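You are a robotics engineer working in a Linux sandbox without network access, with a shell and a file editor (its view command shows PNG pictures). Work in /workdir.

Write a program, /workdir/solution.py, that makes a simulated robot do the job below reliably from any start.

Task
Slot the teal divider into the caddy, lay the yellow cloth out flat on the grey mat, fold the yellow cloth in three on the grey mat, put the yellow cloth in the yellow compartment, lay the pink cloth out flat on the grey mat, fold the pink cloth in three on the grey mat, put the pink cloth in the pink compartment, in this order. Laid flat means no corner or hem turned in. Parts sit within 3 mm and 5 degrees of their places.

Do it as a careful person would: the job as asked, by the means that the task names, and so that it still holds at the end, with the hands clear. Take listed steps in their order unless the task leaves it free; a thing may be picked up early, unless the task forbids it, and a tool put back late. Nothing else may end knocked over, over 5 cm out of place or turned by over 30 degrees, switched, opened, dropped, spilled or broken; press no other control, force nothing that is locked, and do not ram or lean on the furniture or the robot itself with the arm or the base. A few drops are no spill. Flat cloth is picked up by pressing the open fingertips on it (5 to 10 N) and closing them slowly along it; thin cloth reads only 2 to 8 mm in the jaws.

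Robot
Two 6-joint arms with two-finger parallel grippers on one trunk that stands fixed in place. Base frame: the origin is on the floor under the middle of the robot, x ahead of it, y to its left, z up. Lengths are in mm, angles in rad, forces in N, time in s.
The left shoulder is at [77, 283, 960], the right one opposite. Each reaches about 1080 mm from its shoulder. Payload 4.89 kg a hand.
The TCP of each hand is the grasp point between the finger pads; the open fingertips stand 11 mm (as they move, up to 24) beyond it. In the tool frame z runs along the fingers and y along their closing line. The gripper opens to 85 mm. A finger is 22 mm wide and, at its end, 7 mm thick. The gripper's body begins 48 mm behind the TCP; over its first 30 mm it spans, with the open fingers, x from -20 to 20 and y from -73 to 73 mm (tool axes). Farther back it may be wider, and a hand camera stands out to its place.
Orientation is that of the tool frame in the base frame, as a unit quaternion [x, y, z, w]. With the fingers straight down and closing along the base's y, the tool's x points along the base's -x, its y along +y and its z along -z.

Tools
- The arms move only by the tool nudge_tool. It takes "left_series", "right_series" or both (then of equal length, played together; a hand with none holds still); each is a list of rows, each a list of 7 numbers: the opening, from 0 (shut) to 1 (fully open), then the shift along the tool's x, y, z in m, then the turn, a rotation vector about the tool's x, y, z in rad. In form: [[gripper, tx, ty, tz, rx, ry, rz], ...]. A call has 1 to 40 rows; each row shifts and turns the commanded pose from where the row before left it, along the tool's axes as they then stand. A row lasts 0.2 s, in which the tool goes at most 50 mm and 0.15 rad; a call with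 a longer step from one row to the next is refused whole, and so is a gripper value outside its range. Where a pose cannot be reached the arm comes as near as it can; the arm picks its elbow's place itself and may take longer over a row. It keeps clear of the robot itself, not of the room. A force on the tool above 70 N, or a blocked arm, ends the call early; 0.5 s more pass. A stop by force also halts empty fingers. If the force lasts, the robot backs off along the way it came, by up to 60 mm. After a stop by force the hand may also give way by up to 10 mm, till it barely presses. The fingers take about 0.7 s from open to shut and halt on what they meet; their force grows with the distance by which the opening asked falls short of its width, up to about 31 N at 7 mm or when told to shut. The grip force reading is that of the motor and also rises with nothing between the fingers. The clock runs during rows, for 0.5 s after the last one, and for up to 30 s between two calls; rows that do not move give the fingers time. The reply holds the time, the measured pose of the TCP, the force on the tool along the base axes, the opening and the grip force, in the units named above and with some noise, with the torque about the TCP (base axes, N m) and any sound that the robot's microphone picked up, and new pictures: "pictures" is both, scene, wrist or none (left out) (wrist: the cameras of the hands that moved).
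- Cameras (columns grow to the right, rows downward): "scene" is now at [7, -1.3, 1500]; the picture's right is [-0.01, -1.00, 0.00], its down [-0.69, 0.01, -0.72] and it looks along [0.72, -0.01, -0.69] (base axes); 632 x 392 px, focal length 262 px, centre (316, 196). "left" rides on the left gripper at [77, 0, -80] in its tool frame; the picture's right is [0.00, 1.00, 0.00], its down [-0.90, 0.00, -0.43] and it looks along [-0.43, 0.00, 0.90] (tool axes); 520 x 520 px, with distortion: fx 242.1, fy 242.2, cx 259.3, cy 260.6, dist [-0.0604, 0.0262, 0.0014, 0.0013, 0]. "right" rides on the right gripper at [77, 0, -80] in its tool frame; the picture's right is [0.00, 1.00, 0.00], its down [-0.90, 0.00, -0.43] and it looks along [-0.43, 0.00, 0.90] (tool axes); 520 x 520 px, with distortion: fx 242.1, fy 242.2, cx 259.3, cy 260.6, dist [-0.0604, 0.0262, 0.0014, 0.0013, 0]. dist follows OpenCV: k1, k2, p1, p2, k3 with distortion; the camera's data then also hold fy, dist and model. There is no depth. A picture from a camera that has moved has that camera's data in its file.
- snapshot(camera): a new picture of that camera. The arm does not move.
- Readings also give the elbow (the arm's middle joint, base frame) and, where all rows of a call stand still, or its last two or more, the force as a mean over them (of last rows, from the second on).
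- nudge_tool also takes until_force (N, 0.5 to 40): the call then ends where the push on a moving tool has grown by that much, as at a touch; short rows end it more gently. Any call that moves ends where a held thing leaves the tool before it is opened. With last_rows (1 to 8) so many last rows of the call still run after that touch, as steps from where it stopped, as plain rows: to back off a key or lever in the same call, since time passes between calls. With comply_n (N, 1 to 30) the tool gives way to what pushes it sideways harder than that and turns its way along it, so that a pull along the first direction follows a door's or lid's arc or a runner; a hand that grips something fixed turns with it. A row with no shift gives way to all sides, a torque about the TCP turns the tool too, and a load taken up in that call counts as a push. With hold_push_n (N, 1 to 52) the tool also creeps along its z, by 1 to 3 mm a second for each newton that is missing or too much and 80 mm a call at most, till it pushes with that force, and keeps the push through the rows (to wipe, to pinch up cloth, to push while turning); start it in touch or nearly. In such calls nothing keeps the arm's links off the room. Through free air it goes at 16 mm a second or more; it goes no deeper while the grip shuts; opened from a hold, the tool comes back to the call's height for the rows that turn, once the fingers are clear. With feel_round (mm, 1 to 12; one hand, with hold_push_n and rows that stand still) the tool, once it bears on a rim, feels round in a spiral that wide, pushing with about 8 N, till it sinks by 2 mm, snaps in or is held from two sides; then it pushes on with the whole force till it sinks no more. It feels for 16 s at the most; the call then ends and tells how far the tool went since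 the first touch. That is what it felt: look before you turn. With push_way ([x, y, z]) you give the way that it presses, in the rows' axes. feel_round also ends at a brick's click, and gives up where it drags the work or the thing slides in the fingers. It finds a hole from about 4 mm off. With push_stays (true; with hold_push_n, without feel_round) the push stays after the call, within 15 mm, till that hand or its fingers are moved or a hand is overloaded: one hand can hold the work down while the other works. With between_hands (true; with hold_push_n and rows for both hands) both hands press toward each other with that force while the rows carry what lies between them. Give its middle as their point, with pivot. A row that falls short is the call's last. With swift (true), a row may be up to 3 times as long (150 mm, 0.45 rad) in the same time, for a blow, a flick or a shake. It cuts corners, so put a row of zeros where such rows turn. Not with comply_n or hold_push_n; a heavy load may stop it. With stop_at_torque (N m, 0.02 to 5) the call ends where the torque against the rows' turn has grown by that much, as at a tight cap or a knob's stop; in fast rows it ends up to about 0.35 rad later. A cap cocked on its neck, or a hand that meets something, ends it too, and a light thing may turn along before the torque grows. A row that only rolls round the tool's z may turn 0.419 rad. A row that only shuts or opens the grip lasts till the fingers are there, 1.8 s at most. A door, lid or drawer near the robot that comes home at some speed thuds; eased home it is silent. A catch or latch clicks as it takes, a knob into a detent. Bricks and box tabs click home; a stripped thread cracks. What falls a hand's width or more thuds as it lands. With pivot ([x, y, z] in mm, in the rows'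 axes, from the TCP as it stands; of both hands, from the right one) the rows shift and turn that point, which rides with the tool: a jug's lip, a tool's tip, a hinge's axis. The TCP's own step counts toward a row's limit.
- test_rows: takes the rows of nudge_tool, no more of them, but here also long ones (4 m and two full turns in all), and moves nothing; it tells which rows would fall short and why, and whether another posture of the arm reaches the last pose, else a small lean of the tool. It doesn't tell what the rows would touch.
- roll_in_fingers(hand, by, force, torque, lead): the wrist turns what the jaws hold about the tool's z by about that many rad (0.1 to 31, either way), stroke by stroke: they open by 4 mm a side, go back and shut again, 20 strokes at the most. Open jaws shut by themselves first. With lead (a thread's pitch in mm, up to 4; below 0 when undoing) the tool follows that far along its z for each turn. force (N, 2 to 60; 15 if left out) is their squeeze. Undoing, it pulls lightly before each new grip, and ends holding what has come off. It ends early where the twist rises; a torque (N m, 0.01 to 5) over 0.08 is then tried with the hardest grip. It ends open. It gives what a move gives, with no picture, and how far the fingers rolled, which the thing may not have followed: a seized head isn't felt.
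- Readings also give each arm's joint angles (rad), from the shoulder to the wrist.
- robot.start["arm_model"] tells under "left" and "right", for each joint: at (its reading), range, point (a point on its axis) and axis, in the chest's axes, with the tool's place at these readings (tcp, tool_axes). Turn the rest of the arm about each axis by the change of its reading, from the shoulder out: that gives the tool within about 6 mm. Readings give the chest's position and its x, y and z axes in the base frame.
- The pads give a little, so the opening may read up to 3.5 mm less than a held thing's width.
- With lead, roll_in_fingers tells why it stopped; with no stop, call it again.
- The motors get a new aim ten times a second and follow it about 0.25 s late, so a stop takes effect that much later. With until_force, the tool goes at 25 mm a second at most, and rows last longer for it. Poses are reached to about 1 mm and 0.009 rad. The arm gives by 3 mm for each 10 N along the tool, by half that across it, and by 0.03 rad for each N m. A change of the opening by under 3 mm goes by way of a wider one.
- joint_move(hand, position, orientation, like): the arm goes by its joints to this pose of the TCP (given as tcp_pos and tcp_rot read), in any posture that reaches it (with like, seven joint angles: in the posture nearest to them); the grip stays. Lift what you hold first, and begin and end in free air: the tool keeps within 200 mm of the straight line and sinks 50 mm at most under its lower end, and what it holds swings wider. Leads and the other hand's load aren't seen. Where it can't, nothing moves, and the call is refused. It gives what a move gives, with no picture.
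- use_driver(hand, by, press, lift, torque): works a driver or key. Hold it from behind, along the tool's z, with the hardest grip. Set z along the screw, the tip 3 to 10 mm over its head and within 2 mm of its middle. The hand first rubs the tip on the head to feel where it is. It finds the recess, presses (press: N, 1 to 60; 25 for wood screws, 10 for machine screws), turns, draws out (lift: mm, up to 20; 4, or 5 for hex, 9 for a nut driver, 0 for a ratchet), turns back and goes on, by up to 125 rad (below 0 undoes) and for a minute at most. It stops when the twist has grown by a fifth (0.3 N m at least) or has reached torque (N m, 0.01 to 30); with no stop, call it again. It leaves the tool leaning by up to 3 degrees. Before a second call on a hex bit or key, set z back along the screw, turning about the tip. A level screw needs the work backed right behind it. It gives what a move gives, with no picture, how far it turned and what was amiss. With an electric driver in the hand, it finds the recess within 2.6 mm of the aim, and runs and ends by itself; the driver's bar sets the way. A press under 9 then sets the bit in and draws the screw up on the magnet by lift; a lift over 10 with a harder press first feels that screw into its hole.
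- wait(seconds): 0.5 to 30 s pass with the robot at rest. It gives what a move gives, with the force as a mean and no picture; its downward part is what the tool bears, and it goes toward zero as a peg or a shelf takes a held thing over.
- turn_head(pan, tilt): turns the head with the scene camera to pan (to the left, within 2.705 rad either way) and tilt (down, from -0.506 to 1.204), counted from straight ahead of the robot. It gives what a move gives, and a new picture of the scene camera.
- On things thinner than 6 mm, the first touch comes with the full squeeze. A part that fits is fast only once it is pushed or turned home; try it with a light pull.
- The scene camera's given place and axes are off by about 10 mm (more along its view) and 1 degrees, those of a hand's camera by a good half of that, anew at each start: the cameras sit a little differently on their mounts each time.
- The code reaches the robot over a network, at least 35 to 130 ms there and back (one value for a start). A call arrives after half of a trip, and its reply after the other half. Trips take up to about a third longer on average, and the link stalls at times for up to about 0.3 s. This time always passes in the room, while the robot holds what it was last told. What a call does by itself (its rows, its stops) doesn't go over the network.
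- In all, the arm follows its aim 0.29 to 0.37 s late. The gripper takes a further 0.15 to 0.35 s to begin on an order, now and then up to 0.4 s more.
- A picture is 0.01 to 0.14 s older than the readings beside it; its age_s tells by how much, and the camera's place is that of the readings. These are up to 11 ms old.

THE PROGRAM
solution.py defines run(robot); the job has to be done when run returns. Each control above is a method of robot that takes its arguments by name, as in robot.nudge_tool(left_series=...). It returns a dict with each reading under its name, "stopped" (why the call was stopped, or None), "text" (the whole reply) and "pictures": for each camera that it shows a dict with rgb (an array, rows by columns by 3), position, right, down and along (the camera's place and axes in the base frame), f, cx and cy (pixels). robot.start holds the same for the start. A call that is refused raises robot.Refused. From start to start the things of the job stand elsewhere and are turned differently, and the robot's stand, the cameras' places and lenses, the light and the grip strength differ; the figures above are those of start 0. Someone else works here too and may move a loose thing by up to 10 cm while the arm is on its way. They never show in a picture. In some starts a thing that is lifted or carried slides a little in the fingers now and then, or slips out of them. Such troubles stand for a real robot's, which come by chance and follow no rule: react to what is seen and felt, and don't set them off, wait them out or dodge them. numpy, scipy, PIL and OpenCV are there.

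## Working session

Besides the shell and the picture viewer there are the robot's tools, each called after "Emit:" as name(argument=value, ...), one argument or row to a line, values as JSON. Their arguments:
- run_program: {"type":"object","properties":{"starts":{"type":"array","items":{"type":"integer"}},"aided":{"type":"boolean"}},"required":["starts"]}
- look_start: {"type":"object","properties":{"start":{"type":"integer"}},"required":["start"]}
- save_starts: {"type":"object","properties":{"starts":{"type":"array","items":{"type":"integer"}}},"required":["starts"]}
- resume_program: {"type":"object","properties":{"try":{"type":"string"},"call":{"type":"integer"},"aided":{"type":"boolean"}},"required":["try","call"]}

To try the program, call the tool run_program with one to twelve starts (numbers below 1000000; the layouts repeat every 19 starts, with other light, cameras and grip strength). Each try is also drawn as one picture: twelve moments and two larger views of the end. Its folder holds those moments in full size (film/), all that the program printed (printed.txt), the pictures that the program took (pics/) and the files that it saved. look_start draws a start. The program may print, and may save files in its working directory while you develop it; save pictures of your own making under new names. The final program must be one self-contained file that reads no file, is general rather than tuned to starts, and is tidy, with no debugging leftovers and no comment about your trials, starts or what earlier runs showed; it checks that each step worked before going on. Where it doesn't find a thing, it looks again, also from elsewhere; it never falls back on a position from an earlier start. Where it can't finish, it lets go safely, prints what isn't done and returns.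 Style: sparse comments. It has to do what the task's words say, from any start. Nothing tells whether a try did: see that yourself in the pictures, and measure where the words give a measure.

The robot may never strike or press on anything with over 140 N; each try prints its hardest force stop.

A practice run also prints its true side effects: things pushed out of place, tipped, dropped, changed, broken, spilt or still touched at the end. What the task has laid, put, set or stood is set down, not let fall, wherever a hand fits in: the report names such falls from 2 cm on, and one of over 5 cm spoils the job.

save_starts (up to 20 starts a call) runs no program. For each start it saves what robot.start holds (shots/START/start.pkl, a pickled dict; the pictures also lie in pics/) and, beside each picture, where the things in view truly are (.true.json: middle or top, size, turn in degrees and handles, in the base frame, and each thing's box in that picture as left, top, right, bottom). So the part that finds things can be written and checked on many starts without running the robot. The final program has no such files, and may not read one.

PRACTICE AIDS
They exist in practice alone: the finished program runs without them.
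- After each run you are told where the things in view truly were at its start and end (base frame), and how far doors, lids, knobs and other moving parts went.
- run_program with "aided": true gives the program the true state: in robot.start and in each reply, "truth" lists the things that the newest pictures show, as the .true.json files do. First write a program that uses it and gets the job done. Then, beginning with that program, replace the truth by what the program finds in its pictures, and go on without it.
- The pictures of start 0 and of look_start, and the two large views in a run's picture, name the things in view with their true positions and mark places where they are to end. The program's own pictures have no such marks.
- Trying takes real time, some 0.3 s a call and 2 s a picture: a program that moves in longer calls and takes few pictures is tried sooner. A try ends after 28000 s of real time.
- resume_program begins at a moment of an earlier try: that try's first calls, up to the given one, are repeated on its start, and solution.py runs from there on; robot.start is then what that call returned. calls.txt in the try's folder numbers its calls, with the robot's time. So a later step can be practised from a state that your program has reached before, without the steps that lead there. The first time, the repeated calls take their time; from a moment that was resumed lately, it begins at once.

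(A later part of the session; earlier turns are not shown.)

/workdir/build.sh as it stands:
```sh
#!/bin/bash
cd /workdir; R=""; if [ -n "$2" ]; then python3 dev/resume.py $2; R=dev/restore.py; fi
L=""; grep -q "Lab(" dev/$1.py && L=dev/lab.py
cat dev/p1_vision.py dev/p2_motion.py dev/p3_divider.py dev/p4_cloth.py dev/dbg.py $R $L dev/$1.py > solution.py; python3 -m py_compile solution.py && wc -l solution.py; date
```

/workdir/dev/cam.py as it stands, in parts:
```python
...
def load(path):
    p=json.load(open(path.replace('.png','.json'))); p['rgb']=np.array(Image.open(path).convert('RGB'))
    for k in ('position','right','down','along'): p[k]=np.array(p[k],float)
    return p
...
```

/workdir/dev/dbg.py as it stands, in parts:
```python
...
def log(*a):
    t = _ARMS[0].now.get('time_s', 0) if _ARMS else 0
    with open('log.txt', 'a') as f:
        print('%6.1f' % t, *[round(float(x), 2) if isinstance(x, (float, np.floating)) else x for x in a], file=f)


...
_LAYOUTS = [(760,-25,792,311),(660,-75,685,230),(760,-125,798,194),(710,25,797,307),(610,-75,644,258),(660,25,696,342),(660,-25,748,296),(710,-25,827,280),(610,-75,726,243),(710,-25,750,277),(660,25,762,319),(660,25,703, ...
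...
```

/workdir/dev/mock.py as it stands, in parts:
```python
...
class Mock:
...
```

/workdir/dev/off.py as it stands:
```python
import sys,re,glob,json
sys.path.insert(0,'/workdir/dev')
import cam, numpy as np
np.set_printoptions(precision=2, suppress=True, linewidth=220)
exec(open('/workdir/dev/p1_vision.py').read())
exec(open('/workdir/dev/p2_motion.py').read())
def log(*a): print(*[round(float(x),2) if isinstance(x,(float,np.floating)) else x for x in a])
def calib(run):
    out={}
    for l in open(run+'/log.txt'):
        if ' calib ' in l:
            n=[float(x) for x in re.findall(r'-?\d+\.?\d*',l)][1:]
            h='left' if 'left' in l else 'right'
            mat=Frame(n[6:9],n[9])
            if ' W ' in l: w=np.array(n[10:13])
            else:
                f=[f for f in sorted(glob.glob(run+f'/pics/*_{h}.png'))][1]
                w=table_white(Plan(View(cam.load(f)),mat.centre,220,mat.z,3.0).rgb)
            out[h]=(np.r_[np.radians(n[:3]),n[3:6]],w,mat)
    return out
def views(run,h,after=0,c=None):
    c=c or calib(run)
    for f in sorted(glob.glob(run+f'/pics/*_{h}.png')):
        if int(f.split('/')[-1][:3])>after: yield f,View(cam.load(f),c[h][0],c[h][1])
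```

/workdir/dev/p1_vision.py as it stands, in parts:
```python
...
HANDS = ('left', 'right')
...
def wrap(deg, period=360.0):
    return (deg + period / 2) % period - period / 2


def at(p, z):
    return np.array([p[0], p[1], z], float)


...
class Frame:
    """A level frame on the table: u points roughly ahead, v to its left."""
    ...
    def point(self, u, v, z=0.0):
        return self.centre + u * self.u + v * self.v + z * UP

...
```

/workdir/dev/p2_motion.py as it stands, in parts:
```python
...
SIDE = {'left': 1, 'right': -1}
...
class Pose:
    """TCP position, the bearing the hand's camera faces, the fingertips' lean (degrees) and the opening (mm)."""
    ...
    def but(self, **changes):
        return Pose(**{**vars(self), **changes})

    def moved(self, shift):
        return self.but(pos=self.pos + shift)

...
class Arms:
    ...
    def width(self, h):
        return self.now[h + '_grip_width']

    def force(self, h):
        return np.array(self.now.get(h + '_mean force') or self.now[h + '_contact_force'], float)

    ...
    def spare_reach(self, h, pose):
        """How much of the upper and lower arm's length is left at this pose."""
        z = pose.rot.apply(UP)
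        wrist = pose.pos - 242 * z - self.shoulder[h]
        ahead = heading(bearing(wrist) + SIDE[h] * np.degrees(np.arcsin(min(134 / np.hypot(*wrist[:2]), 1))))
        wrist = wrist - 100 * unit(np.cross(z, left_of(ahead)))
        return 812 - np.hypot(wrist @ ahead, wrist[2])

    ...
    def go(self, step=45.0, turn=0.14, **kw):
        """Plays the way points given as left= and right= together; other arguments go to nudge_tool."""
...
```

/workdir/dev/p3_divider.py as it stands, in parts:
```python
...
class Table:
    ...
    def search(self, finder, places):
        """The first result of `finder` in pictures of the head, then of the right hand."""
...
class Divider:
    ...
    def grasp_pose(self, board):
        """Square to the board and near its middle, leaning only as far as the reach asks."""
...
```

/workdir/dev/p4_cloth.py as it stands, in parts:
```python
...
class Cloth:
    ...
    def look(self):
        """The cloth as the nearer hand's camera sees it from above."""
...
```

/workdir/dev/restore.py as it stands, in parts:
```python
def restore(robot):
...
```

```bash
cd /workdir && cat dev/resume.py dev/restore.py; sed -n 1,143p dev/lab.py | head -150; ls runs | cut -c1-3 | uniq -c | tr '\n' ' '
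```

```text
import sys,re
sys.argv=sys.argv
exec(open('/workdir/dev/off.py').read())
run='runs/'+sys.argv[1]; c=calib(run)
s='''

def restore(robot):
    arms = Arms(robot); _ARMS.append(arms)
    table = Table.__new__(Table); table.arms = arms; table.mats = {}
'''
for h in HANDS:
    m,w,mat=c[h]
    s+=f"    arms.mount['{h}'] = np.array({[round(float(x),5) for x in m]}); arms.white['{h}'] = np.array({[round(float(x),1) for x in w]}); table.mats['{h}'] = Frame({[round(float(x),2) for x in mat.centre]}, {mat.yaw})\n"
    s+=f"    log('calib', '{h}', np.degrees(arms.mount['{h}'][:3]), arms.mount['{h}'][3:], table.mats['{h}'].centre, table.mats['{h}'].yaw, 'W', arms.white['{h}'])\n"
s+='''    table.mat = table.mats['right']; table.caddy = Frame(table.mat.point(5, -325, 3), 0); table.yellow_side = 1
    return arms, table
'''
open('dev/restore.py','w').write(s)


def restore(robot):
    arms = Arms(robot); _ARMS.append(arms)
    table = Table.__new__(Table); table.arms = arms; table.mats = {}
    arms.mount['left'] = np.array([0.00209, 0.00157, -0.01169, 3.38, -1.62, -1.24]); arms.white['left'] = np.array([178.7, 180.4, 164.0]); table.mats['left'] = Frame([609.21, -74.49, 741.2], 0.12)
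    log('calib', 'left', np.degrees(arms.mount['left'][:3]), arms.mount['left'][3:], table.mats['left'].centre, table.mats['left'].yaw, 'W', arms.white['left'])
    arms.mount['right'] = np.array([-0.00367, -0.00157, 0.01885, 2.05, 2.97, -5.39]); arms.white['right'] = np.array([167.4, 165.2, 150.6]); table.mats['right'] = Frame([609.55, -75.9, 741.19], -0.54)
    log('calib', 'right', np.degrees(arms.mount['right'][:3]), arms.mount['right'][3:], table.mats['right'].centre, table.mats['right'].yaw, 'W', arms.white['right'])
    table.mat = table.mats['right']; table.caddy = Frame(table.mat.point(5, -325, 3), 0); table.yellow_side = 1
    return arms, table

class Lab:
    def __init__(self, robot):
        self.robot = robot
        self.arms = Arms(robot); _ARMS.append(self.arms)
        self.mat = Frame(thing(robot.start, 'grey mat')['top'], 0)

    def corners(self, name, reply):
        t = thing(reply, name + ' cloth')
        c = np.array(t['corners']); d = c - c.mean(0)
        k = {(e, s): c[np.argmax(d[:, 0] / np.ptp(d[:, 0]) * e + d[:, 1] / np.ptp(d[:, 1]) * s)] for e in (-1, 1) for s in (-1, 1)}
        n = np.linalg.norm
        log('TRUTH', self.mat.local(c).astype(int).tolist(), 'z', [int(p[2] - 743) for p in c], 'top', t['top_z'] - 743,
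            'sides', n(c - np.roll(c, 1, 0), axis=1).round())
        return k

    def shots(self):
        for h in HANDS: self.arms.look(h)

    def survey(self, name, centre=None):
        arms, mat = self.arms, self.mat
        centre = mat.centre if centre is None else centre
        arms.rise(HANDS, mat.z + 110)
        arms.travel(left=Pose(mat.point(0, 330, 260)))if centre is not mat.centre else None
        arms.travel(left=Pose(mat.point(0, 330, 260)), right=camera_on(centre, 35, 330, 32))
        self.reply = self.robot.snapshot(camera='right')
        return self.corners(name, self.reply)

    def pose(self, h, point, gap=0, lean=np.zeros(3)):
        way = heading(self.yaw[h]); way = way * np.sign(way @ self.arms.outward(h, point))
        return self.arms.tips_at(h, point, self.yaw[h], gap, lean, way=way if self.keep_level else None)

    def grab(self, pts, gap, force=9, roll=0):
        arms = self.arms
        self.keep_level = True
        out = self.out
        poses = {h: self.pose(h, pts[h], gap, -roll * out[h]) for h in HANDS}
        arms.travel(**{h: [p.moved(100 * UP), p.moved(40 * UP)] for h, p in poses.items()})
        arms.go(**{h: p.moved(4 * UP) for h, p in poses.items()}, step=12)
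        todo = list(HANDS)
        for attempt in range(3):
            arms.go(**{h: [arms.aim[h]] * 10 for h in todo}, hold_push_n=force)
            z = [(arms.measured(h).tip[2] - self.mat.z).round(1) for h in todo]
            gaps = [*np.arange(gap - 4, 0, -4), 0, 0, 0]
            arms.go(**{h: [arms.aim[h].but(gap=g).moved(-out[h] * (gap - g) / 2 + 0.01 * i * UP) for i, g in enumerate(gaps)] for h in todo}, hold_push_n=force)
            arms.go(**{h: arms.aim[h].moved(10 * UP) for h in todo}, step=10)
            log('pinched', [(h, float(k), arms.width(h)) for h, k in zip(todo, z)])
            todo = [h for h in todo if arms.width(h) < 1]
            if not todo: break
            arms.go(**{h: [poses[h].moved(12 * UP - 6 * out[h])] * 3 + [poses[h].moved(3 * UP - 6 * out[h])] for h in todo})
        else:
            raise Failed('pinch')
        self.span = np.linalg.norm(arms.aim['left'].tip - arms.aim['right'].tip)
        self.edge = Frame(at((arms.aim['left'].tip + arms.aim['right'].tip) / 2, self.mat.z), bearing(arms.aim['left'].tip - arms.aim['right'].tip) - 90)

    def take(self, a, b, end, mode, gap, flap, aside, z, **kw):
        self.mode, self.end, self.gap, self.flap, self.aside = mode, end, gap, flap, aside
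        edge = Frame(at((a + b) / 2, self.mat.z), bearing(a - b) - 90)
        turn = {'across': 90, 'along': 0, 'diag': 45}[mode]
        self.turn = {h: -SIDE[h] * (turn if mode != 'diag' else 45 * end) for h in HANDS}
        self.yaw = {h: edge.yaw + self.turn[h] for h in HANDS}
        self.o = {h: np.array([end * np.sin(np.radians(turn)), SIDE[h] * np.cos(np.radians(turn))]) for h in HANDS}
        self.out = out = {h: self.o[h][0] * edge.u + self.o[h][1] * edge.v for h in HANDS}
        side = {h: {'across': SIDE[h] * edge.v, 'along': end * edge.u, 'diag': 0 * UP}[mode] for h in HANDS}
        self.grab({h: at(c - out[h] * (flap + gap / 2) - side[h] * aside, z) for h, c in zip(HANDS, (a, b))}, gap, **kw)
        self.inset = {'across': flap + gap / 2, 'along': aside, 'diag': (flap + gap / 2) * 0.7}[mode]

    def both(self, frame, path, **kw):
        self.yaw = {h: frame.yaw + self.turn[h] for h in HANDS}
        self.keep_level = False
        full = [tuple(p) + (0, 0)[len(p) - 2:] for p in path]
        return self.arms.go(**{h: [self.pose(h, frame.point(u * self.end, SIDE[h] * (self.span / 2 + dv), z), 0, lean * self.end * frame.u)
                                   for u, z, dv, lean in full] for h in HANDS}, **kw)

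    def press_open(self, out, gap, more):
        arms = self.arms
        arms.go(**{h: [arms.aim[h]] * 6 for h in HANDS}, hold_push_n=5)
        log('down', [float(round(arms.measured(h).tip[2] - self.mat.z, 1)) for h in HANDS])
        arms.go(**{h: [arms.aim[h].but(gap=g).moved(out[h] * g * 0.5 + more * g / gap + 0.01 * i * UP) for i, g in enumerate([*range(5, gap + 1, 5), gap, gap])] for h in HANDS}, hold_push_n=5)
        arms.rise(HANDS, self.mat.z + 55)

    def lay(self, style, stretch, lean=0):
        arms, mat, end = self.arms, self.mat, self.end
        hang = CLOTH - self.inset - self.gap / 2
        self.both(self.edge, [(-10, 50), (-90, hang + 45)], step=35)
        self.both(mat, [(-165, hang + 45)], step=40)
        if stretch:
            self.span = 250
            self.both(mat, [(-165, hang + 45)], step=4, until_force=1.5)
            self.span = np.linalg.norm(arms.aim['left'].tip - arms.aim['right'].tip) - 4
        log('span', self.span)
        ou, ov = abs(self.o['left'])
        last = CLOTH / 2 - self.inset - ou * self.gap / 2 - 8 * ou
        top = self.flap + 6
        self.both(mat, [(-165, hang + 10), (-120, hang - 30, 0, lean / 2), (-10, hang / 2, 0, lean), (last - 20, top + 12, 0, lean), (last + 8 * ou, top, 0, lean)], step=30)
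        if style == 'R1':
            self.both(mat, [(last - 14 * ou, 12, -12 * ov, lean), (last, 5, -2 * ov)], step=8)
        if style == 'R3':
            self.both(mat, [(last + 4, 9, 0, lean), (last, 6)], step=8)
        self.press_open({h: self.o[h][0] * mat.u + self.o[h][1] * mat.v for h in HANDS}, 40, 8 * end * mat.u)

    def fold(self, k, end, mode, gap, flap, aside, lean, depth, base):
        arms = self.arms
        a, b = k[end, 1], k[end, -1]
        frame = Frame(at((a + b) / 2, self.mat.z), self.yaw0)
        self.take(a, b, end, mode, gap, flap, aside, 744)
        ou, ov = abs(self.o['left'])
        s = self.inset + ou * gap / 2
        r = depth - s
        z = base + 3 + 0.12 * lean
        self.both(frame, [(-s - 6, 22), (-depth + 0.5 * r, 0.75 * r), (-depth, 0.88 * r, 0, lean / 3), (-depth - 0.55 * r, 0.7 * r, 0, lean * 0.8), (-depth - r + 8, z + 12, 0, lean), (-depth - r + 4, z + 3, 0, lean)], step=12)
        self.shots()
        fwd = -end * frame.u
        arms.go(**{h: [arms.aim[h].but(gap=g).moved(UP * g / 2 * np.sin(np.radians(lean)) * ou) for g in (10, 20, 28, 28, 28)] for h in HANDS})
        self.shots()
        arms.go(**{h: [arms.aim[h].moved(fwd * 0.7 * lean + UP * (25 - 0.4 * lean)), arms.aim[h].moved(fwd * lean + 60 * UP)] for h in HANDS}, step=10)

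    def fold_under(self, k, end, depth, base):
        arms = self.arms
        a, b = k[end, 1], k[end, -1]
        frame = Frame(at((a + b) / 2, self.mat.z), self.yaw0)
        self.take(a, b, end, 'across', 32, depth - 16, 22, 744)
        r = depth - 16
        self.both(frame, [(-depth - 25, 25), (-2 * depth + 25, r - 5), (-2 * depth - 8, r + 8), (-2 * depth + 10, r + 4), (-2 * depth + 0.7 * r, 0.7 * r, 0, -20), (-2 * depth + r - 2, base + 10, 0, -45)], step=12)
        self.shots()
        arms.go(**{h: [arms.aim[h].but(gap=g).moved(UP * g / 3) for g in (10, 20, 20, 20)] for h in HANDS})
        self.shots()
        fwd = end * frame.u
        arms.go(**{h: [arms.aim[h].moved(fwd * 35 + UP * 5), arms.aim[h].moved(fwd * 50 + 60 * UP)] for h in HANDS}, step=10)

    def store(self, a, b, target, gap, flap, force, roll):
        arms, mat = self.arms, self.mat
        self.take(a, b, 1, 'along', gap, flap, 0, 746, force=force, roll=roll)
        self.shots()
        self.both(self.edge, [(0, 90)], step=20)
        arms.look('scene')
        for t in np.linspace(0.25, 1, 4):
            f = Frame(at(self.edge.centre + t * (target - self.edge.centre), mat.z), self.edge.yaw + t * (90 - self.edge.yaw))
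            log('carry', self.both(f, [(0, 90)], step=30), [(arms.width(h), arms.aim[h].lean.round()) for h in HANDS])
        arms.look('scene')
        log('lower', self.both(f, [(0, 30), (0, 16, -8), (0, 12, -2)], step=12, until_force=4))
        self.shots()
        self.press_open({h: SIDE[h] * f.v for h in HANDS}, 25, 0 * UP)
      1 002       1 003       1 004       4 005       1 006       4 007       8 008       5 009       5 010       4 011       4 012       1 013       1 014       1 015       1 016       8 017       8 018      12 019       8 020      12 021      12 022      12 023 
```

```bash
cd /workdir && cat > dev/e19.py <<'E'

def run(robot):
    arms, table = restore(robot)
    W = lambda tag: log(tag, [arms.width(h) for h in HANDS], [arms.now[h + '_grip_force'] for h in HANDS], [arms.force(h) for h in HANDS])
    for h in HANDS: arms.aim[h] = arms.aim[h].but(gap=0)
    W('start')
    arms.look('left'); arms.look('right')
    for k in range(3):
        arms.go(**{h: [arms.aim[h]] * 3 for h in HANDS}); W('wait')
    arms.look('left')
    for k in range(6):
        arms.go(**{h: arms.aim[h].moved([6, 0, 10]) for h in HANDS}, step=6); W('up')
        arms.look('left')
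    arms.look('scene')
E
./build.sh e19 023_start58
```

```text
1456 solution.py
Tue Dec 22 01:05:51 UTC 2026
```

Emit:
resume_program(
  try="023_start58",
  call=161,
  aided=true,
)

```text
start 58: the program ran to its end; ended at 313 s after 19 calls; force stops 0; side effects: polish yellow is still touched; picture: runs/028_start58/film.png
truly, at the start (base frame, mm): caddy divider middle [904.0, -158.0, 768.0], turned -101.0 degrees; yellow cloth middle [596.0, 238.0, 756.0]; grey mat top [660.0, -75.0, 742.0], turned -90.0 degrees; yellow compartment top [665.0, -335.0, 745.0], turned -90.0 degrees; pink cloth middle [769.0, 218.0, 757.0]; pink compartment top [665.0, -465.0, 745.0], turned -90.0 degrees; cloth caddy middle [665.0, -400.0, 760.0], turned -90.0 degrees; wash tub middle [685.0, 230.0, 757.0], turned -97.0 degrees; tin middle [615.0, 420.0, 749.0], turned -78.0 degrees; ring cutter middle [715.0, 420.0, 750.0], turned -90.0 degrees; divider rest middle [904.0, -158.0, 749.0], turned -101.0 degrees; pink box right front ear middle [589.0, 518.0, 741.0], turned to -0.0 degrees (shut 90.0, open 0.0)
truly, at the end (base frame, mm): caddy divider middle [667.0, -400.0, 767.0], turned 0.0 degrees; yellow cloth middle [758.0, -74.0, 788.0]; grey mat top [660.0, -75.0, 742.0], turned -90.0 degrees; yellow compartment top [668.0, -336.0, 745.0], turned -90.0 degrees; pink cloth middle [767.0, 218.0, 757.0]; pink compartment top [667.0, -466.0, 745.0], turned -90.0 degrees; divider rest middle [904.0, -158.0, 749.0], turned -102.0 degrees; wash tub middle [685.0, 230.0, 757.0], turned -97.0 degrees; cloth caddy middle [667.0, -401.0, 760.0], turned -90.0 degrees
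truly, parts that move: pink box right front ear turns from 90 (shut) to 0 (open) degrees: -0 at the start, -0 to -0 on the way, -0 at the end; pink box inner wall turns from 90 (shut) to 0 (open) degrees: -0 at the start, -0 to -0 on the way, -0 at the end; pink box wall top turns from 90 (shut) to 0 (open) degrees: -0 at the start, -0 to -0 on the way, -0 at the end; pink box front wall turns from 90 (shut) to 0 (open) degrees: -0 at the start, -0 to -0 on the way, -0 at the end; pink box right side turns from 90 (shut) to 0 (open) degrees: 0 at the start, 0 to 0 on the way, 0 at the end; pink box right back ear turns from 90 (shut) to 0 (open) degrees: 0 at the start, 0 to 0 on the way, 0 at the end; pink box right lid wing turns from 90 (shut) to 0 (open) degrees: 0 at the start, 0 to 0 on the way, 0 at the end
```

```bash
cd /workdir && cat runs/028_start58/log.txt | cut -c1-200; ls runs/028_start58/pics | tail -12; cat dev/mont.py; python3 - <<'E'
import cv2,glob,numpy as np
fs=sorted(glob.glob('/workdir/runs/028_start58/pics/*.png'))
fs=[f for f in fs if 'scene' not in f][-9:]
T=[cv2.resize(cv2.imread(f)[200:460,130:390],None,fx=1.4,fy=1.4,interpolation=cv2.INTER_CUBIC) for f in fs]
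T+=[T[0]*0]*(-len(T)%5)
cv2.imwrite('/workdir/v/a.png',np.vstack([np.hstack(T[i:i+5]) for i in range(0,len(T),5)]))
print(fs)
E
```

```text
 300.8 calib left [-1.03  0.85  0.26] [ 0.12 -1.67 -2.93] [660.63 -75.35 740.58] -0.1 W [184.  169.1 155. ]
 300.8 calib right [-0.43 -0.23 -0.47] [ -5.99   3.05 -12.22] [658.98 -76.13 741.64] -0.22 W [173.3 178.1 172.8]
 300.8 start [2.1, 2.4] [21.9, 21.8] [array([ 0.5, -1. ,  0. ]), array([-0.8, -0.2, -0.7])]
 302.4 wait [2.1, 2.4] [21.9, 22.1] [array([ 0.05, -0.23,  0.09]), array([-0.04,  0.05, -0.02])]
 303.7 wait [2.1, 2.4] [21.7, 22.0] [array([-0.06, -0.29,  0.18]), array([-0.28,  0.14, -0.03])]
 305.0 wait [2.1, 2.4] [21.6, 21.9] [array([ 0.12, -0.41,  0.06]), array([-0.12,  0.1 , -0.03])]
 306.2 up [2.1, 2.4] [22.0, 21.8] [array([ 0.7, -0.1, -0.4]), array([-0.6,  0.5,  0.2])]
 307.5 up [2.1, 2.4] [22.1, 21.5] [array([0.2, 0. , 0.5]), array([-0.6,  0.7,  0.3])]
 308.7 up [2.1, 2.4] [21.7, 21.8] [array([-0.1, -0.6,  0.5]), array([ 0.4,  0.5, -0.3])]
 309.9 up [2.1, 2.4] [21.9, 21.6] [array([ 0.2,  0.1, -1.5]), array([0.5, 0.4, 0.2])]
 311.1 up [2.1, 2.4] [21.5, 22.2] [array([0.1, 0.5, 0.2]), array([ 0. ,  0.8, -0.7])]
 312.3 up [2.1, 2.4] [21.5, 21.2] [array([ 0.5, -0.6,  0.8]), array([ 0.3, -0.1,  0.4])]
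205_left.json
205_left.png
207_left.json
207_left.png
209_left.json
209_left.png
211_left.json
211_left.png
214_left.json
214_left.png
215_scene.json
215_scene.png
import sys,glob
from PIL import Image, ImageDraw
def mont(files,out,cols=3,scale=1.0):
    ims=[Image.open(f).convert('RGB') for f in files]
    w=int(max(i.width for i in ims)*scale);h=int(max(i.height for i in ims)*scale)
    W=Image.new('RGB',(w*min(cols,len(ims)),h*((len(ims)+cols-1)//cols)))
    for k,(i,f) in enumerate(zip(ims,files)):
        i=i.resize((int(i.width*scale),int(i.height*scale)),Image.LANCZOS)
        ImageDraw.Draw(i).text((3,3),f.split('/')[-1] if len(set(x.split('/')[1] for x in files))==1 else f.split('/')[1]+' '+f.split('/')[-1],fill=(255,60,60))
        W.paste(i,((k%cols)*w,(k//cols)*h))
    W.save(out)
if __name__=='__main__':
    mont(sys.argv[4:],sys.argv[1],int(sys.argv[2]),float(sys.argv[3]))
['/workdir/runs/028_start58/pics/196_left.png', '/workdir/runs/028_start58/pics/197_right.png', '/workdir/runs/028_start58/pics/201_left.png', '/workdir/runs/028_start58/pics/203_left.png', '/workdir/runs/028_start58/pics/205_left.png', '/workdir/runs/028_start58/pics/207_left.png', '/workdir/runs/028_start58/pics/209_left.png', '/workdir/runs/028_start58/pics/211_left.png', '/workdir/runs/028_start58/pics/214_left.png']
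```

View /workdir/v/a.png

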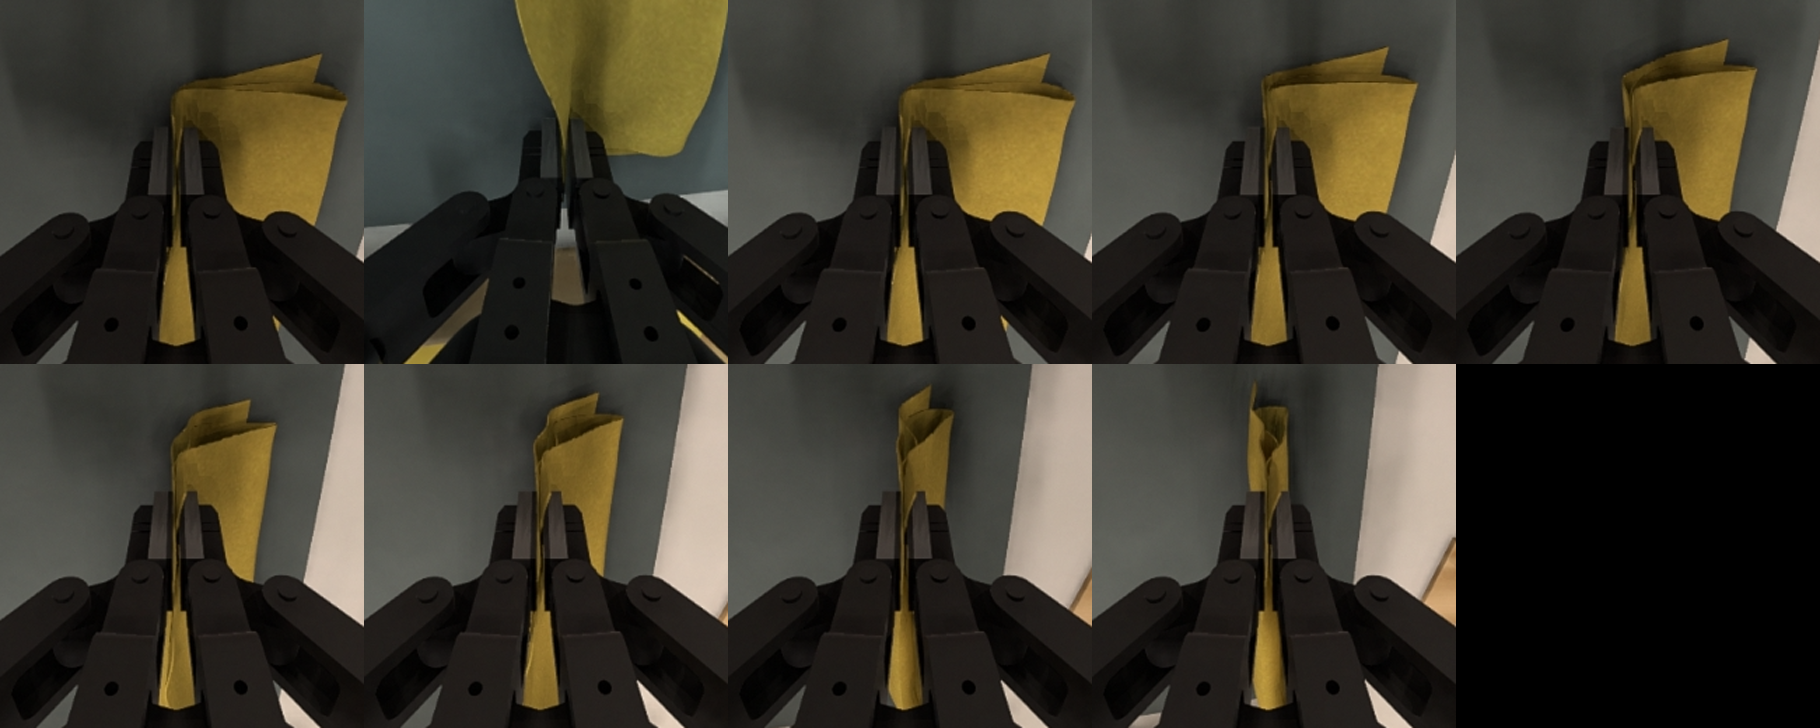

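```bash
cd /workdir && python3 - <<'E'
import cv2,glob,numpy as np
T=[]
for s,n in ((70,3),(70,5),(70,7),(71,5),(71,15),(58,3),(58,7),(64,3)):
    f=glob.glob(f'runs/023_start{s}/top{n:02d}_*')[0]
    im=cv2.imread(f)[105:415,105:415]; im=cv2.resize(im,None,fx=1.4,fy=1.4,interpolation=cv2.INTER_CUBIC)
    cv2.putText(im,f'{s}:{n}',(150,200),0,0.7,(0,0,255),1); T.append(im)
cv2.imwrite('v/a.png',np.vstack([np.hstack(T[i:i+4]) for i in (0,4)]))
E
```

```text
(no output)
```

View /workdir/v/a.png

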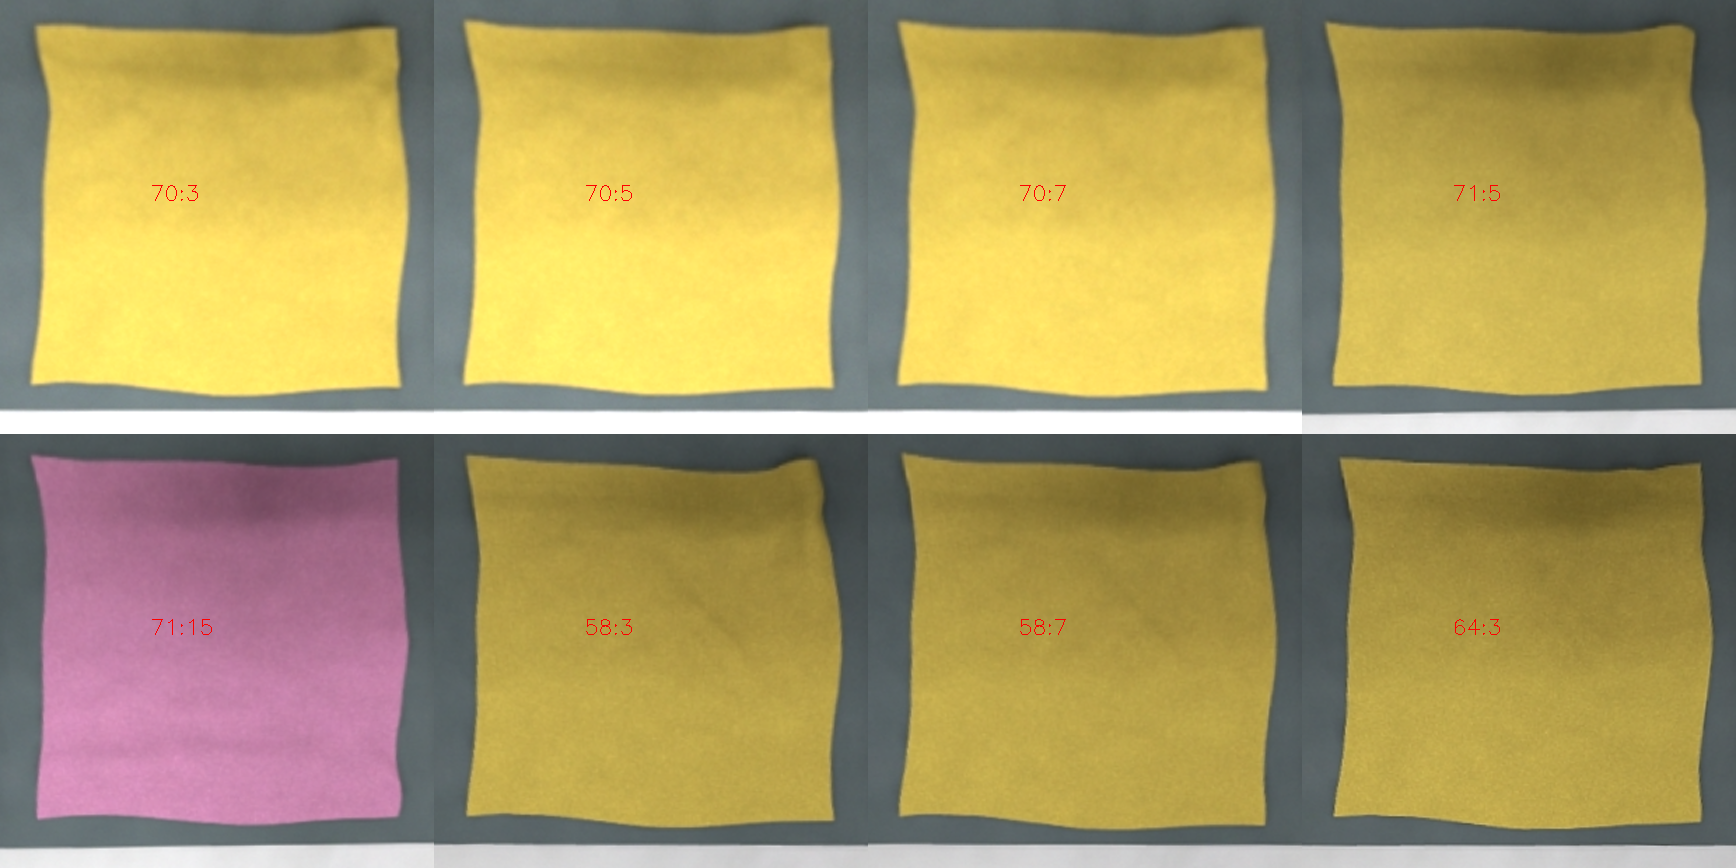

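```bash
cd /workdir && python3 - <<'E'
import glob,re,numpy as np
R=[]
for f in sorted(glob.glob('runs/02[013]_start*/log.txt')):
    for l in open(f):
        if ' SHEET ' in l and 'ang' in l:
            m=re.search(r"SHEET (\d+) .*side (\d+) ang \[(.*?)\] sides \[(.*?)\] top \[\((.*?), \[(.*?)\]",l)
            if not m: continue
            n,side=int(m[1]),int(m[2]); ang=list(map(int,m[3].split(','))); sides=list(map(float,m[4].split())); top=float(m[5]); d=list(map(int,m[6].split(',')))
            if side>=253 and min(sides)>=248: k=int(np.argmax(ang)); R.append((ang[k],top,d[k],max(d),min(sides),side,f.split('/')[1],n))
R.sort()
import collections
for lo,hi in((0,104),(104,108),(108,112),(112,116),(116,120),(120,128),(128,200)):
    r=[x for x in R if lo<=x[0]<hi]
    print(lo,hi,len(r),'top',sorted(int(x[1]) for x in r),'d',sorted(x[3] for x in r))
print([r for r in R if r[0]>=120 or r[1]>9])
E
```

```text
0 104 24 top [4, 4, 4, 4, 4, 5, 5, 5, 5, 5, 5, 5, 5, 6, 6, 6, 6, 7, 7, 7, 7, 9, 11, 13] d [2, 2, 2, 2, 3, 3, 3, 3, 3, 3, 3, 3, 3, 3, 4, 4, 4, 4, 4, 4, 4, 5, 5, 5]
104 108 11 top [4, 4, 4, 4, 6, 7, 8, 8, 9, 9, 10] d [3, 3, 3, 3, 3, 4, 4, 4, 4, 4, 5]
108 112 9 top [4, 4, 4, 4, 5, 5, 6, 6, 8] d [2, 2, 4, 4, 5, 5, 5, 5, 11]
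112 116 12 top [4, 4, 4, 4, 5, 5, 5, 6, 6, 7, 9, 12] d [3, 3, 3, 4, 4, 4, 4, 5, 5, 5, 6, 8]
116 120 4 top [5, 6, 7, 10] d [3, 4, 5, 10]
120 128 0 top [] d []
128 200 1 top [9] d [4]
[(102, 11.0, 2, 2, 253.0, 255, '021_start43', 10), (102, 13.0, 4, 4, 248.0, 253, '023_start74', 4), (106, 10.0, 3, 3, 248.0, 254, '021_start44', 12), (115, 12.0, 2, 4, 251.0, 253, '021_start50', 29), (119, 10.0, 2, 3, 251.0, 256, '023_start70', 3), (136, 9.0, 2, 4, 251.0, 254, '021_start52', 5)]
```

```bash
cd /workdir && python3 - <<'E'
import glob,re,numpy as np,cv2
T=[]
for f in sorted(glob.glob('runs/02[013]_start*/log.txt')):
    for l in open(f):
        if ' SHEET ' in l and 'ang' in l:
            m=re.search(r"SHEET (\d+) .*side (\d+) ang \[(.*?)\] sides \[(.*?)\] top \[\((.*?), \[(.*?)\]",l)
            if not m: continue
            n,side=int(m[1]),int(m[2]); ang=list(map(int,m[3].split(','))); sides=list(map(float,m[4].split())); top=float(m[5]); d=list(map(int,m[6].split(',')))
            if side>=253 and min(sides)>=248 and (max(d)>=8 or max(ang)>120):
                print(f,l.strip()[:200])
                im=cv2.imread(glob.glob(f[:-7]+f'top{n:02d}_*')[0]); c=im.shape[0]//2; T.append(cv2.resize(im[c-160:c+160,c-160:c+160],None,fx=1.35,fy=1.35,interpolation=cv2.INTER_CUBIC))
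cv2.imwrite('v/a.png',np.hstack(T))
E
```

```text
runs/021_start50/log.txt 627.6 SHEET 22 [26. -9.] 1 size [263. 264.] side 255 ang [111, 98, 102, 95] sides [254. 254. 255. 248.] top [(8.0, [2, 3, 11, 1])]
runs/021_start50/log.txt 744.9 SHEET 28 [19. -6.] -1 size [261. 266.] side 255 ang [119, 95, 102, 94] sides [253. 252. 253. 253.] top [(5.0, [3, 2, 10, 2])]
runs/021_start50/log.txt 776.6 SHEET 30 [21. -4.] 0 size [262. 268.] side 256 ang [115, 94, 107, 102] sides [251. 256. 255. 254.] top [(5.0, [3, 2, 8, 2])]
runs/021_start52/log.txt 222.3 SHEET 5 [-18.  -5.] -2 size [260. 268.] side 254 ang [106, 94, 85, 136] sides [251. 258. 253. 252.] top [(9.0, [4, 3, 2, 2])]
```

View /workdir/v/a.png

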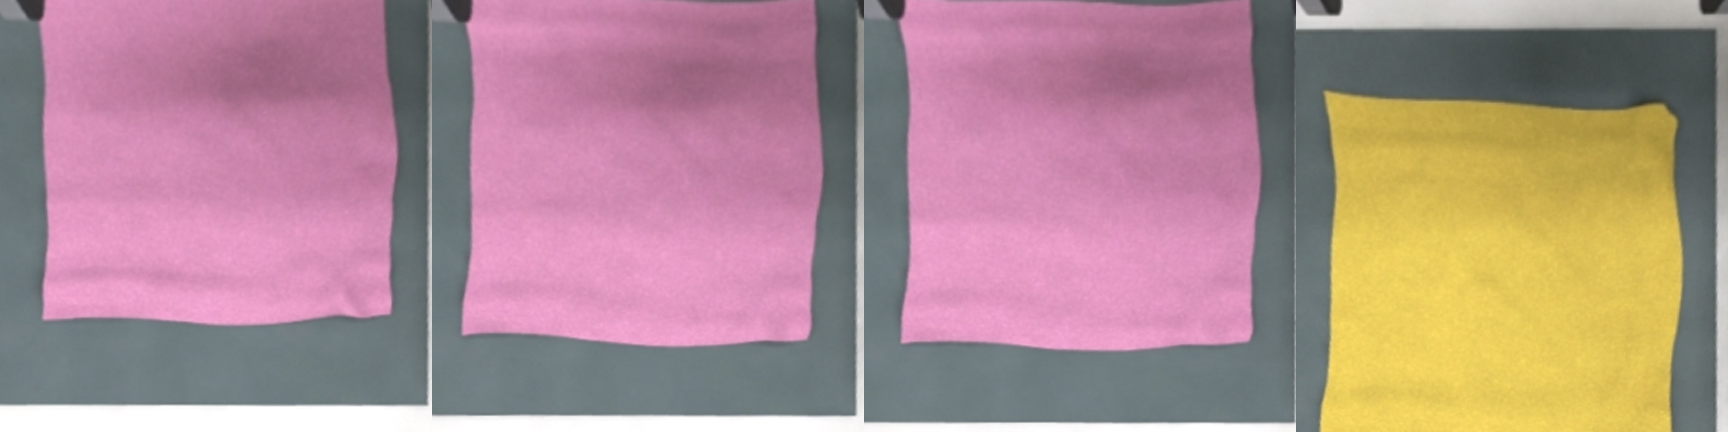

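```bash
cd /workdir && grep -l LOST runs/*/log.txt | while read f; do echo $f; grep -B3 LOST $f | cut -c1-200; done; tail -3 runs/021_start40/log.txt | cut -c1-200; tail -5 runs/021_start40/printed.txt; tail -6 runs/023_start73/calls.txt
```

```text
runs/010_start12/log.txt
  41.3   fit_caddy [ 715.06 -250.39    0.13  148.77    8.96] 0.07 [60, 20, 20, 52, 20, 12]
  50.1   standing [957.53  83.33 767.08] -84.2 299.41
  60.7 closed 5.0 [-0.06  0.01  0.27] [0.0, 0.01, 0.03]
  63.2    LOST ['right'] [0.0] time_s: 63.2
runs/023_start73/log.txt
  47.8   fit_caddy [ 616.01 -400.37   -0.22  148.85    8.76] 0.07 [60, 20, 20, 59, 20, 14]
  56.0   standing [843.6  -91.36 766.77] -87.18 299.26
  66.5 closed 4.8 [ 0.03  0.1  -0.07] [0.01, 0.0, -0.01]
  69.3    LOST ['right'] [0.2]
  50.0   standing [1006.97 -159.57  767.05] 88.55 301.49
  59.1 closed 4.9 [0.05 0.22 0.92] [-0.01, 0.08, 0.0]
  64.7   fit_caddy [ 766.03 -450.39   -0.09  149.      8.89] 0.07 [30, 17, 37, 20]
    self.measure_hold()
    ~~~~~~~~~~~~~~~~~^^
  File "solution.py", line 796, in measure_hold
    raise Failed('the held divider could not be seen')
<run_path>.Failed: the held divider could not be seen
37 60.0 s nudge_tool
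38 60.1 s snapshot
39 63.7 s nudge_tool
40 66.5 s nudge_tool
41 68.0 s nudge_tool
42 69.3 s nudge_tool
```

View /workdir/runs/023_start73/film.png

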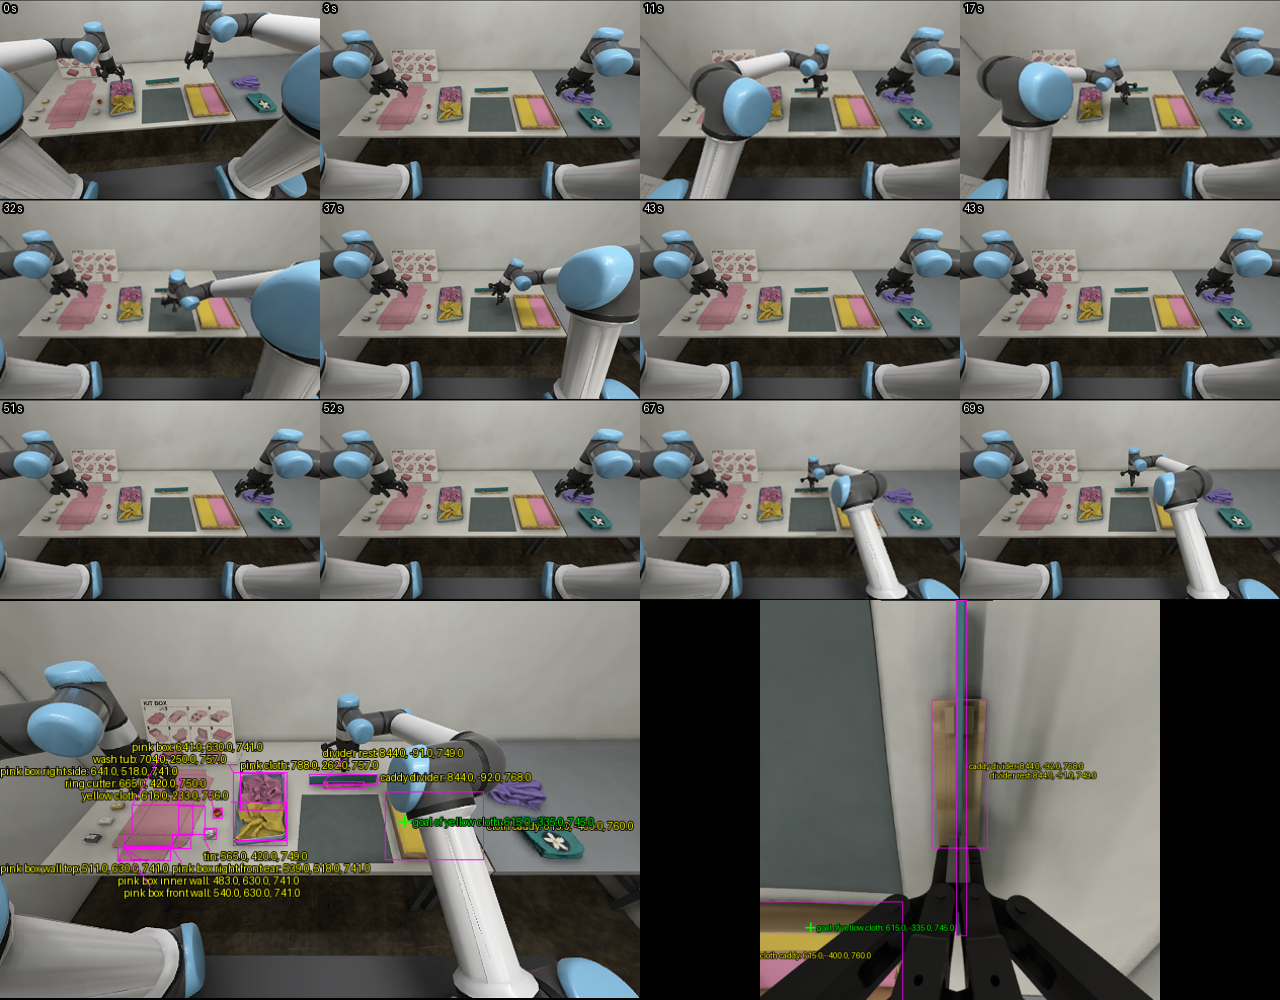

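View /workdir/runs/010_start12/film.png

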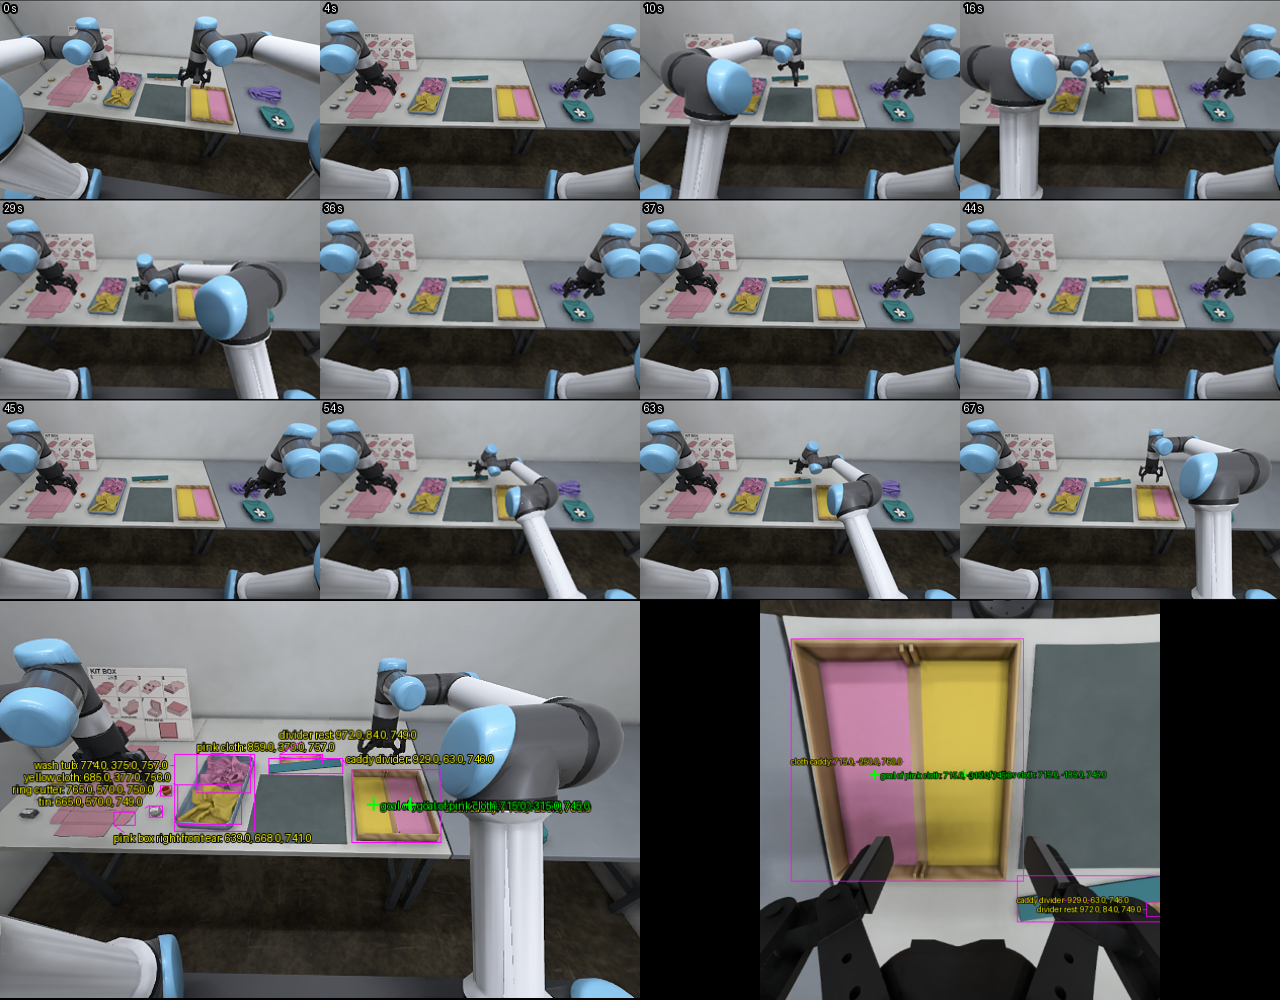

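```bash
cd /workdir && cat > dev/t_flat.py <<'E'
import sys; sys.argv=sys.argv[:1]
exec(open('/workdir/dev/mock.py').read())
import json,glob
r=Mock(); arms=Arms(r)
for k in range(19):
    s=[s for s in range(200,278) if s%19==k][0]
    T=json.load(open(glob.glob(f'/workdir/shots/{s}/pics/*scene.true.json')[0]))
    T=T if isinstance(T,list) else T.get('things',T)
    t={x['name']:x for x in T}['caddy divider']
    b=Frame(t['centre'],wrap(t['yaw']-90,180)+90); m=_LAYOUTS[k]
    d=Divider.__new__(Divider); d.arms=arms; g=d.grasp_pose(b)
    out=[]
    for dx in (-40,30):
      for h in HANDS:
        best=None
        for roll in range(0,30,2):
          for pitch in range(0,50,5):
            p=at(b.point(SIDE[h]*120,-dx),741); lean=-SIDE[h]*pitch*b.u-roll*b.v
            pose=Pose(p,b.yaw,lean,55); pose=pose.moved(p-pose.tip)
            if best is None and arms.spare_reach(h,pose)>2: best=(pitch,roll)
        out.append((h[0],best))
    print(k,m[:2],np.round(b.centre[:2]-m[:2]),round(b.yaw),'roll',round(abs(g.lean@b.v)),'pitch',round(abs(g.lean@b.u)),out)
E
python3 dev/t_flat.py
```

```text
0 (760, -25) [261. -87.] 111 roll 25 pitch 0 [('l', (25, 0)), ('r', (0, 16)), ('l', (45, 2)), ('r', None)]
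1 (660, -75) [244. -83.] 79 roll 0 pitch 0 [('l', (25, 0)), ('r', (0, 0)), ('l', (30, 16)), ('r', (0, 0))]
2 (760, -125) [246. -35.] 89 roll 12 pitch 20 [('l', (40, 12)), ('r', (0, 0)), ('l', None), ('r', (10, 14))]
3 (710, 25) [215. -10.] 87 roll 0 pitch 30 [('l', (0, 0)), ('r', (0, 0)), ('l', (35, 0)), ('r', (15, 0))]
4 (610, -75) [ 235. -101.] 82 roll 0 pitch 0 [('l', (0, 0)), ('r', (0, 0)), ('l', (35, 0)), ('r', (0, 0))]
5 (660, 25) [ 238. -140.] 109 roll 0 pitch 0 [('l', (0, 0)), ('r', (0, 0)), ('l', (5, 0)), ('r', (0, 2))]
6 (660, -25) [248. -32.] 102 roll 0 pitch 10 [('l', (0, 0)), ('r', (0, 0)), ('l', (5, 0)), ('r', (0, 4))]
7 (710, -25) [240. -94.] 77 roll 1 pitch 10 [('l', (25, 8)), ('r', (0, 0)), ('l', (25, 28)), ('r', (0, 0))]
8 (610, -75) [240. -13.] 85 roll 0 pitch 0 [('l', (0, 0)), ('r', (0, 0)), ('l', (0, 0)), ('r', (0, 0))]
9 (710, -25) [257. -61.] 68 roll 0 pitch 20 [('l', (0, 18)), ('r', (0, 0)), ('l', None), ('r', (0, 0))]
10 (660, 25) [231.  10.] 79 roll 0 pitch 20 [('l', (0, 0)), ('r', (0, 0)), ('l', (0, 2)), ('r', (0, 0))]
11 (660, 25) [218.  -2.] 96 roll 0 pitch 10 [('l', (0, 0)), ('r', (0, 0)), ('l', (0, 0)), ('r', (5, 0))]
12 (710, 75) [248.   9.] 96 roll 20 pitch 31 [('l', (0, 0)), ('r', (30, 0)), ('l', (20, 0)), ('r', (35, 18))]
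13 (660, -25) [220.  14.] 85 roll 0 pitch 0 [('l', (0, 0)), ('r', (0, 0)), ('l', (0, 0)), ('r', (0, 0))]
14 (710, -75) [ 251. -110.] 71 roll 0 pitch 10 [('l', (10, 24)), ('r', (0, 0)), ('l', None), ('r', (0, 0))]
15 (660, 75) [264. -80.] 90 roll 0 pitch 30 [('l', (0, 0)), ('r', (0, 0)), ('l', (25, 0)), ('r', (20, 0))]
16 (610, -75) [233. -16.] 93 roll 0 pitch 0 [('l', (0, 0)), ('r', (0, 0)), ('l', (0, 0)), ('r', (0, 0))]
17 (760, 25) [ 250. -100.] 68 roll 2 pitch 30 [('l', (0, 28)), ('r', (0, 0)), ('l', None), ('r', (20, 0))]
18 (660, -75) [223. -80.] 81 roll 0 pitch 0 [('l', (5, 0)), ('r', (0, 0)), ('l', (30, 8)), ('r', (0, 0))]
```

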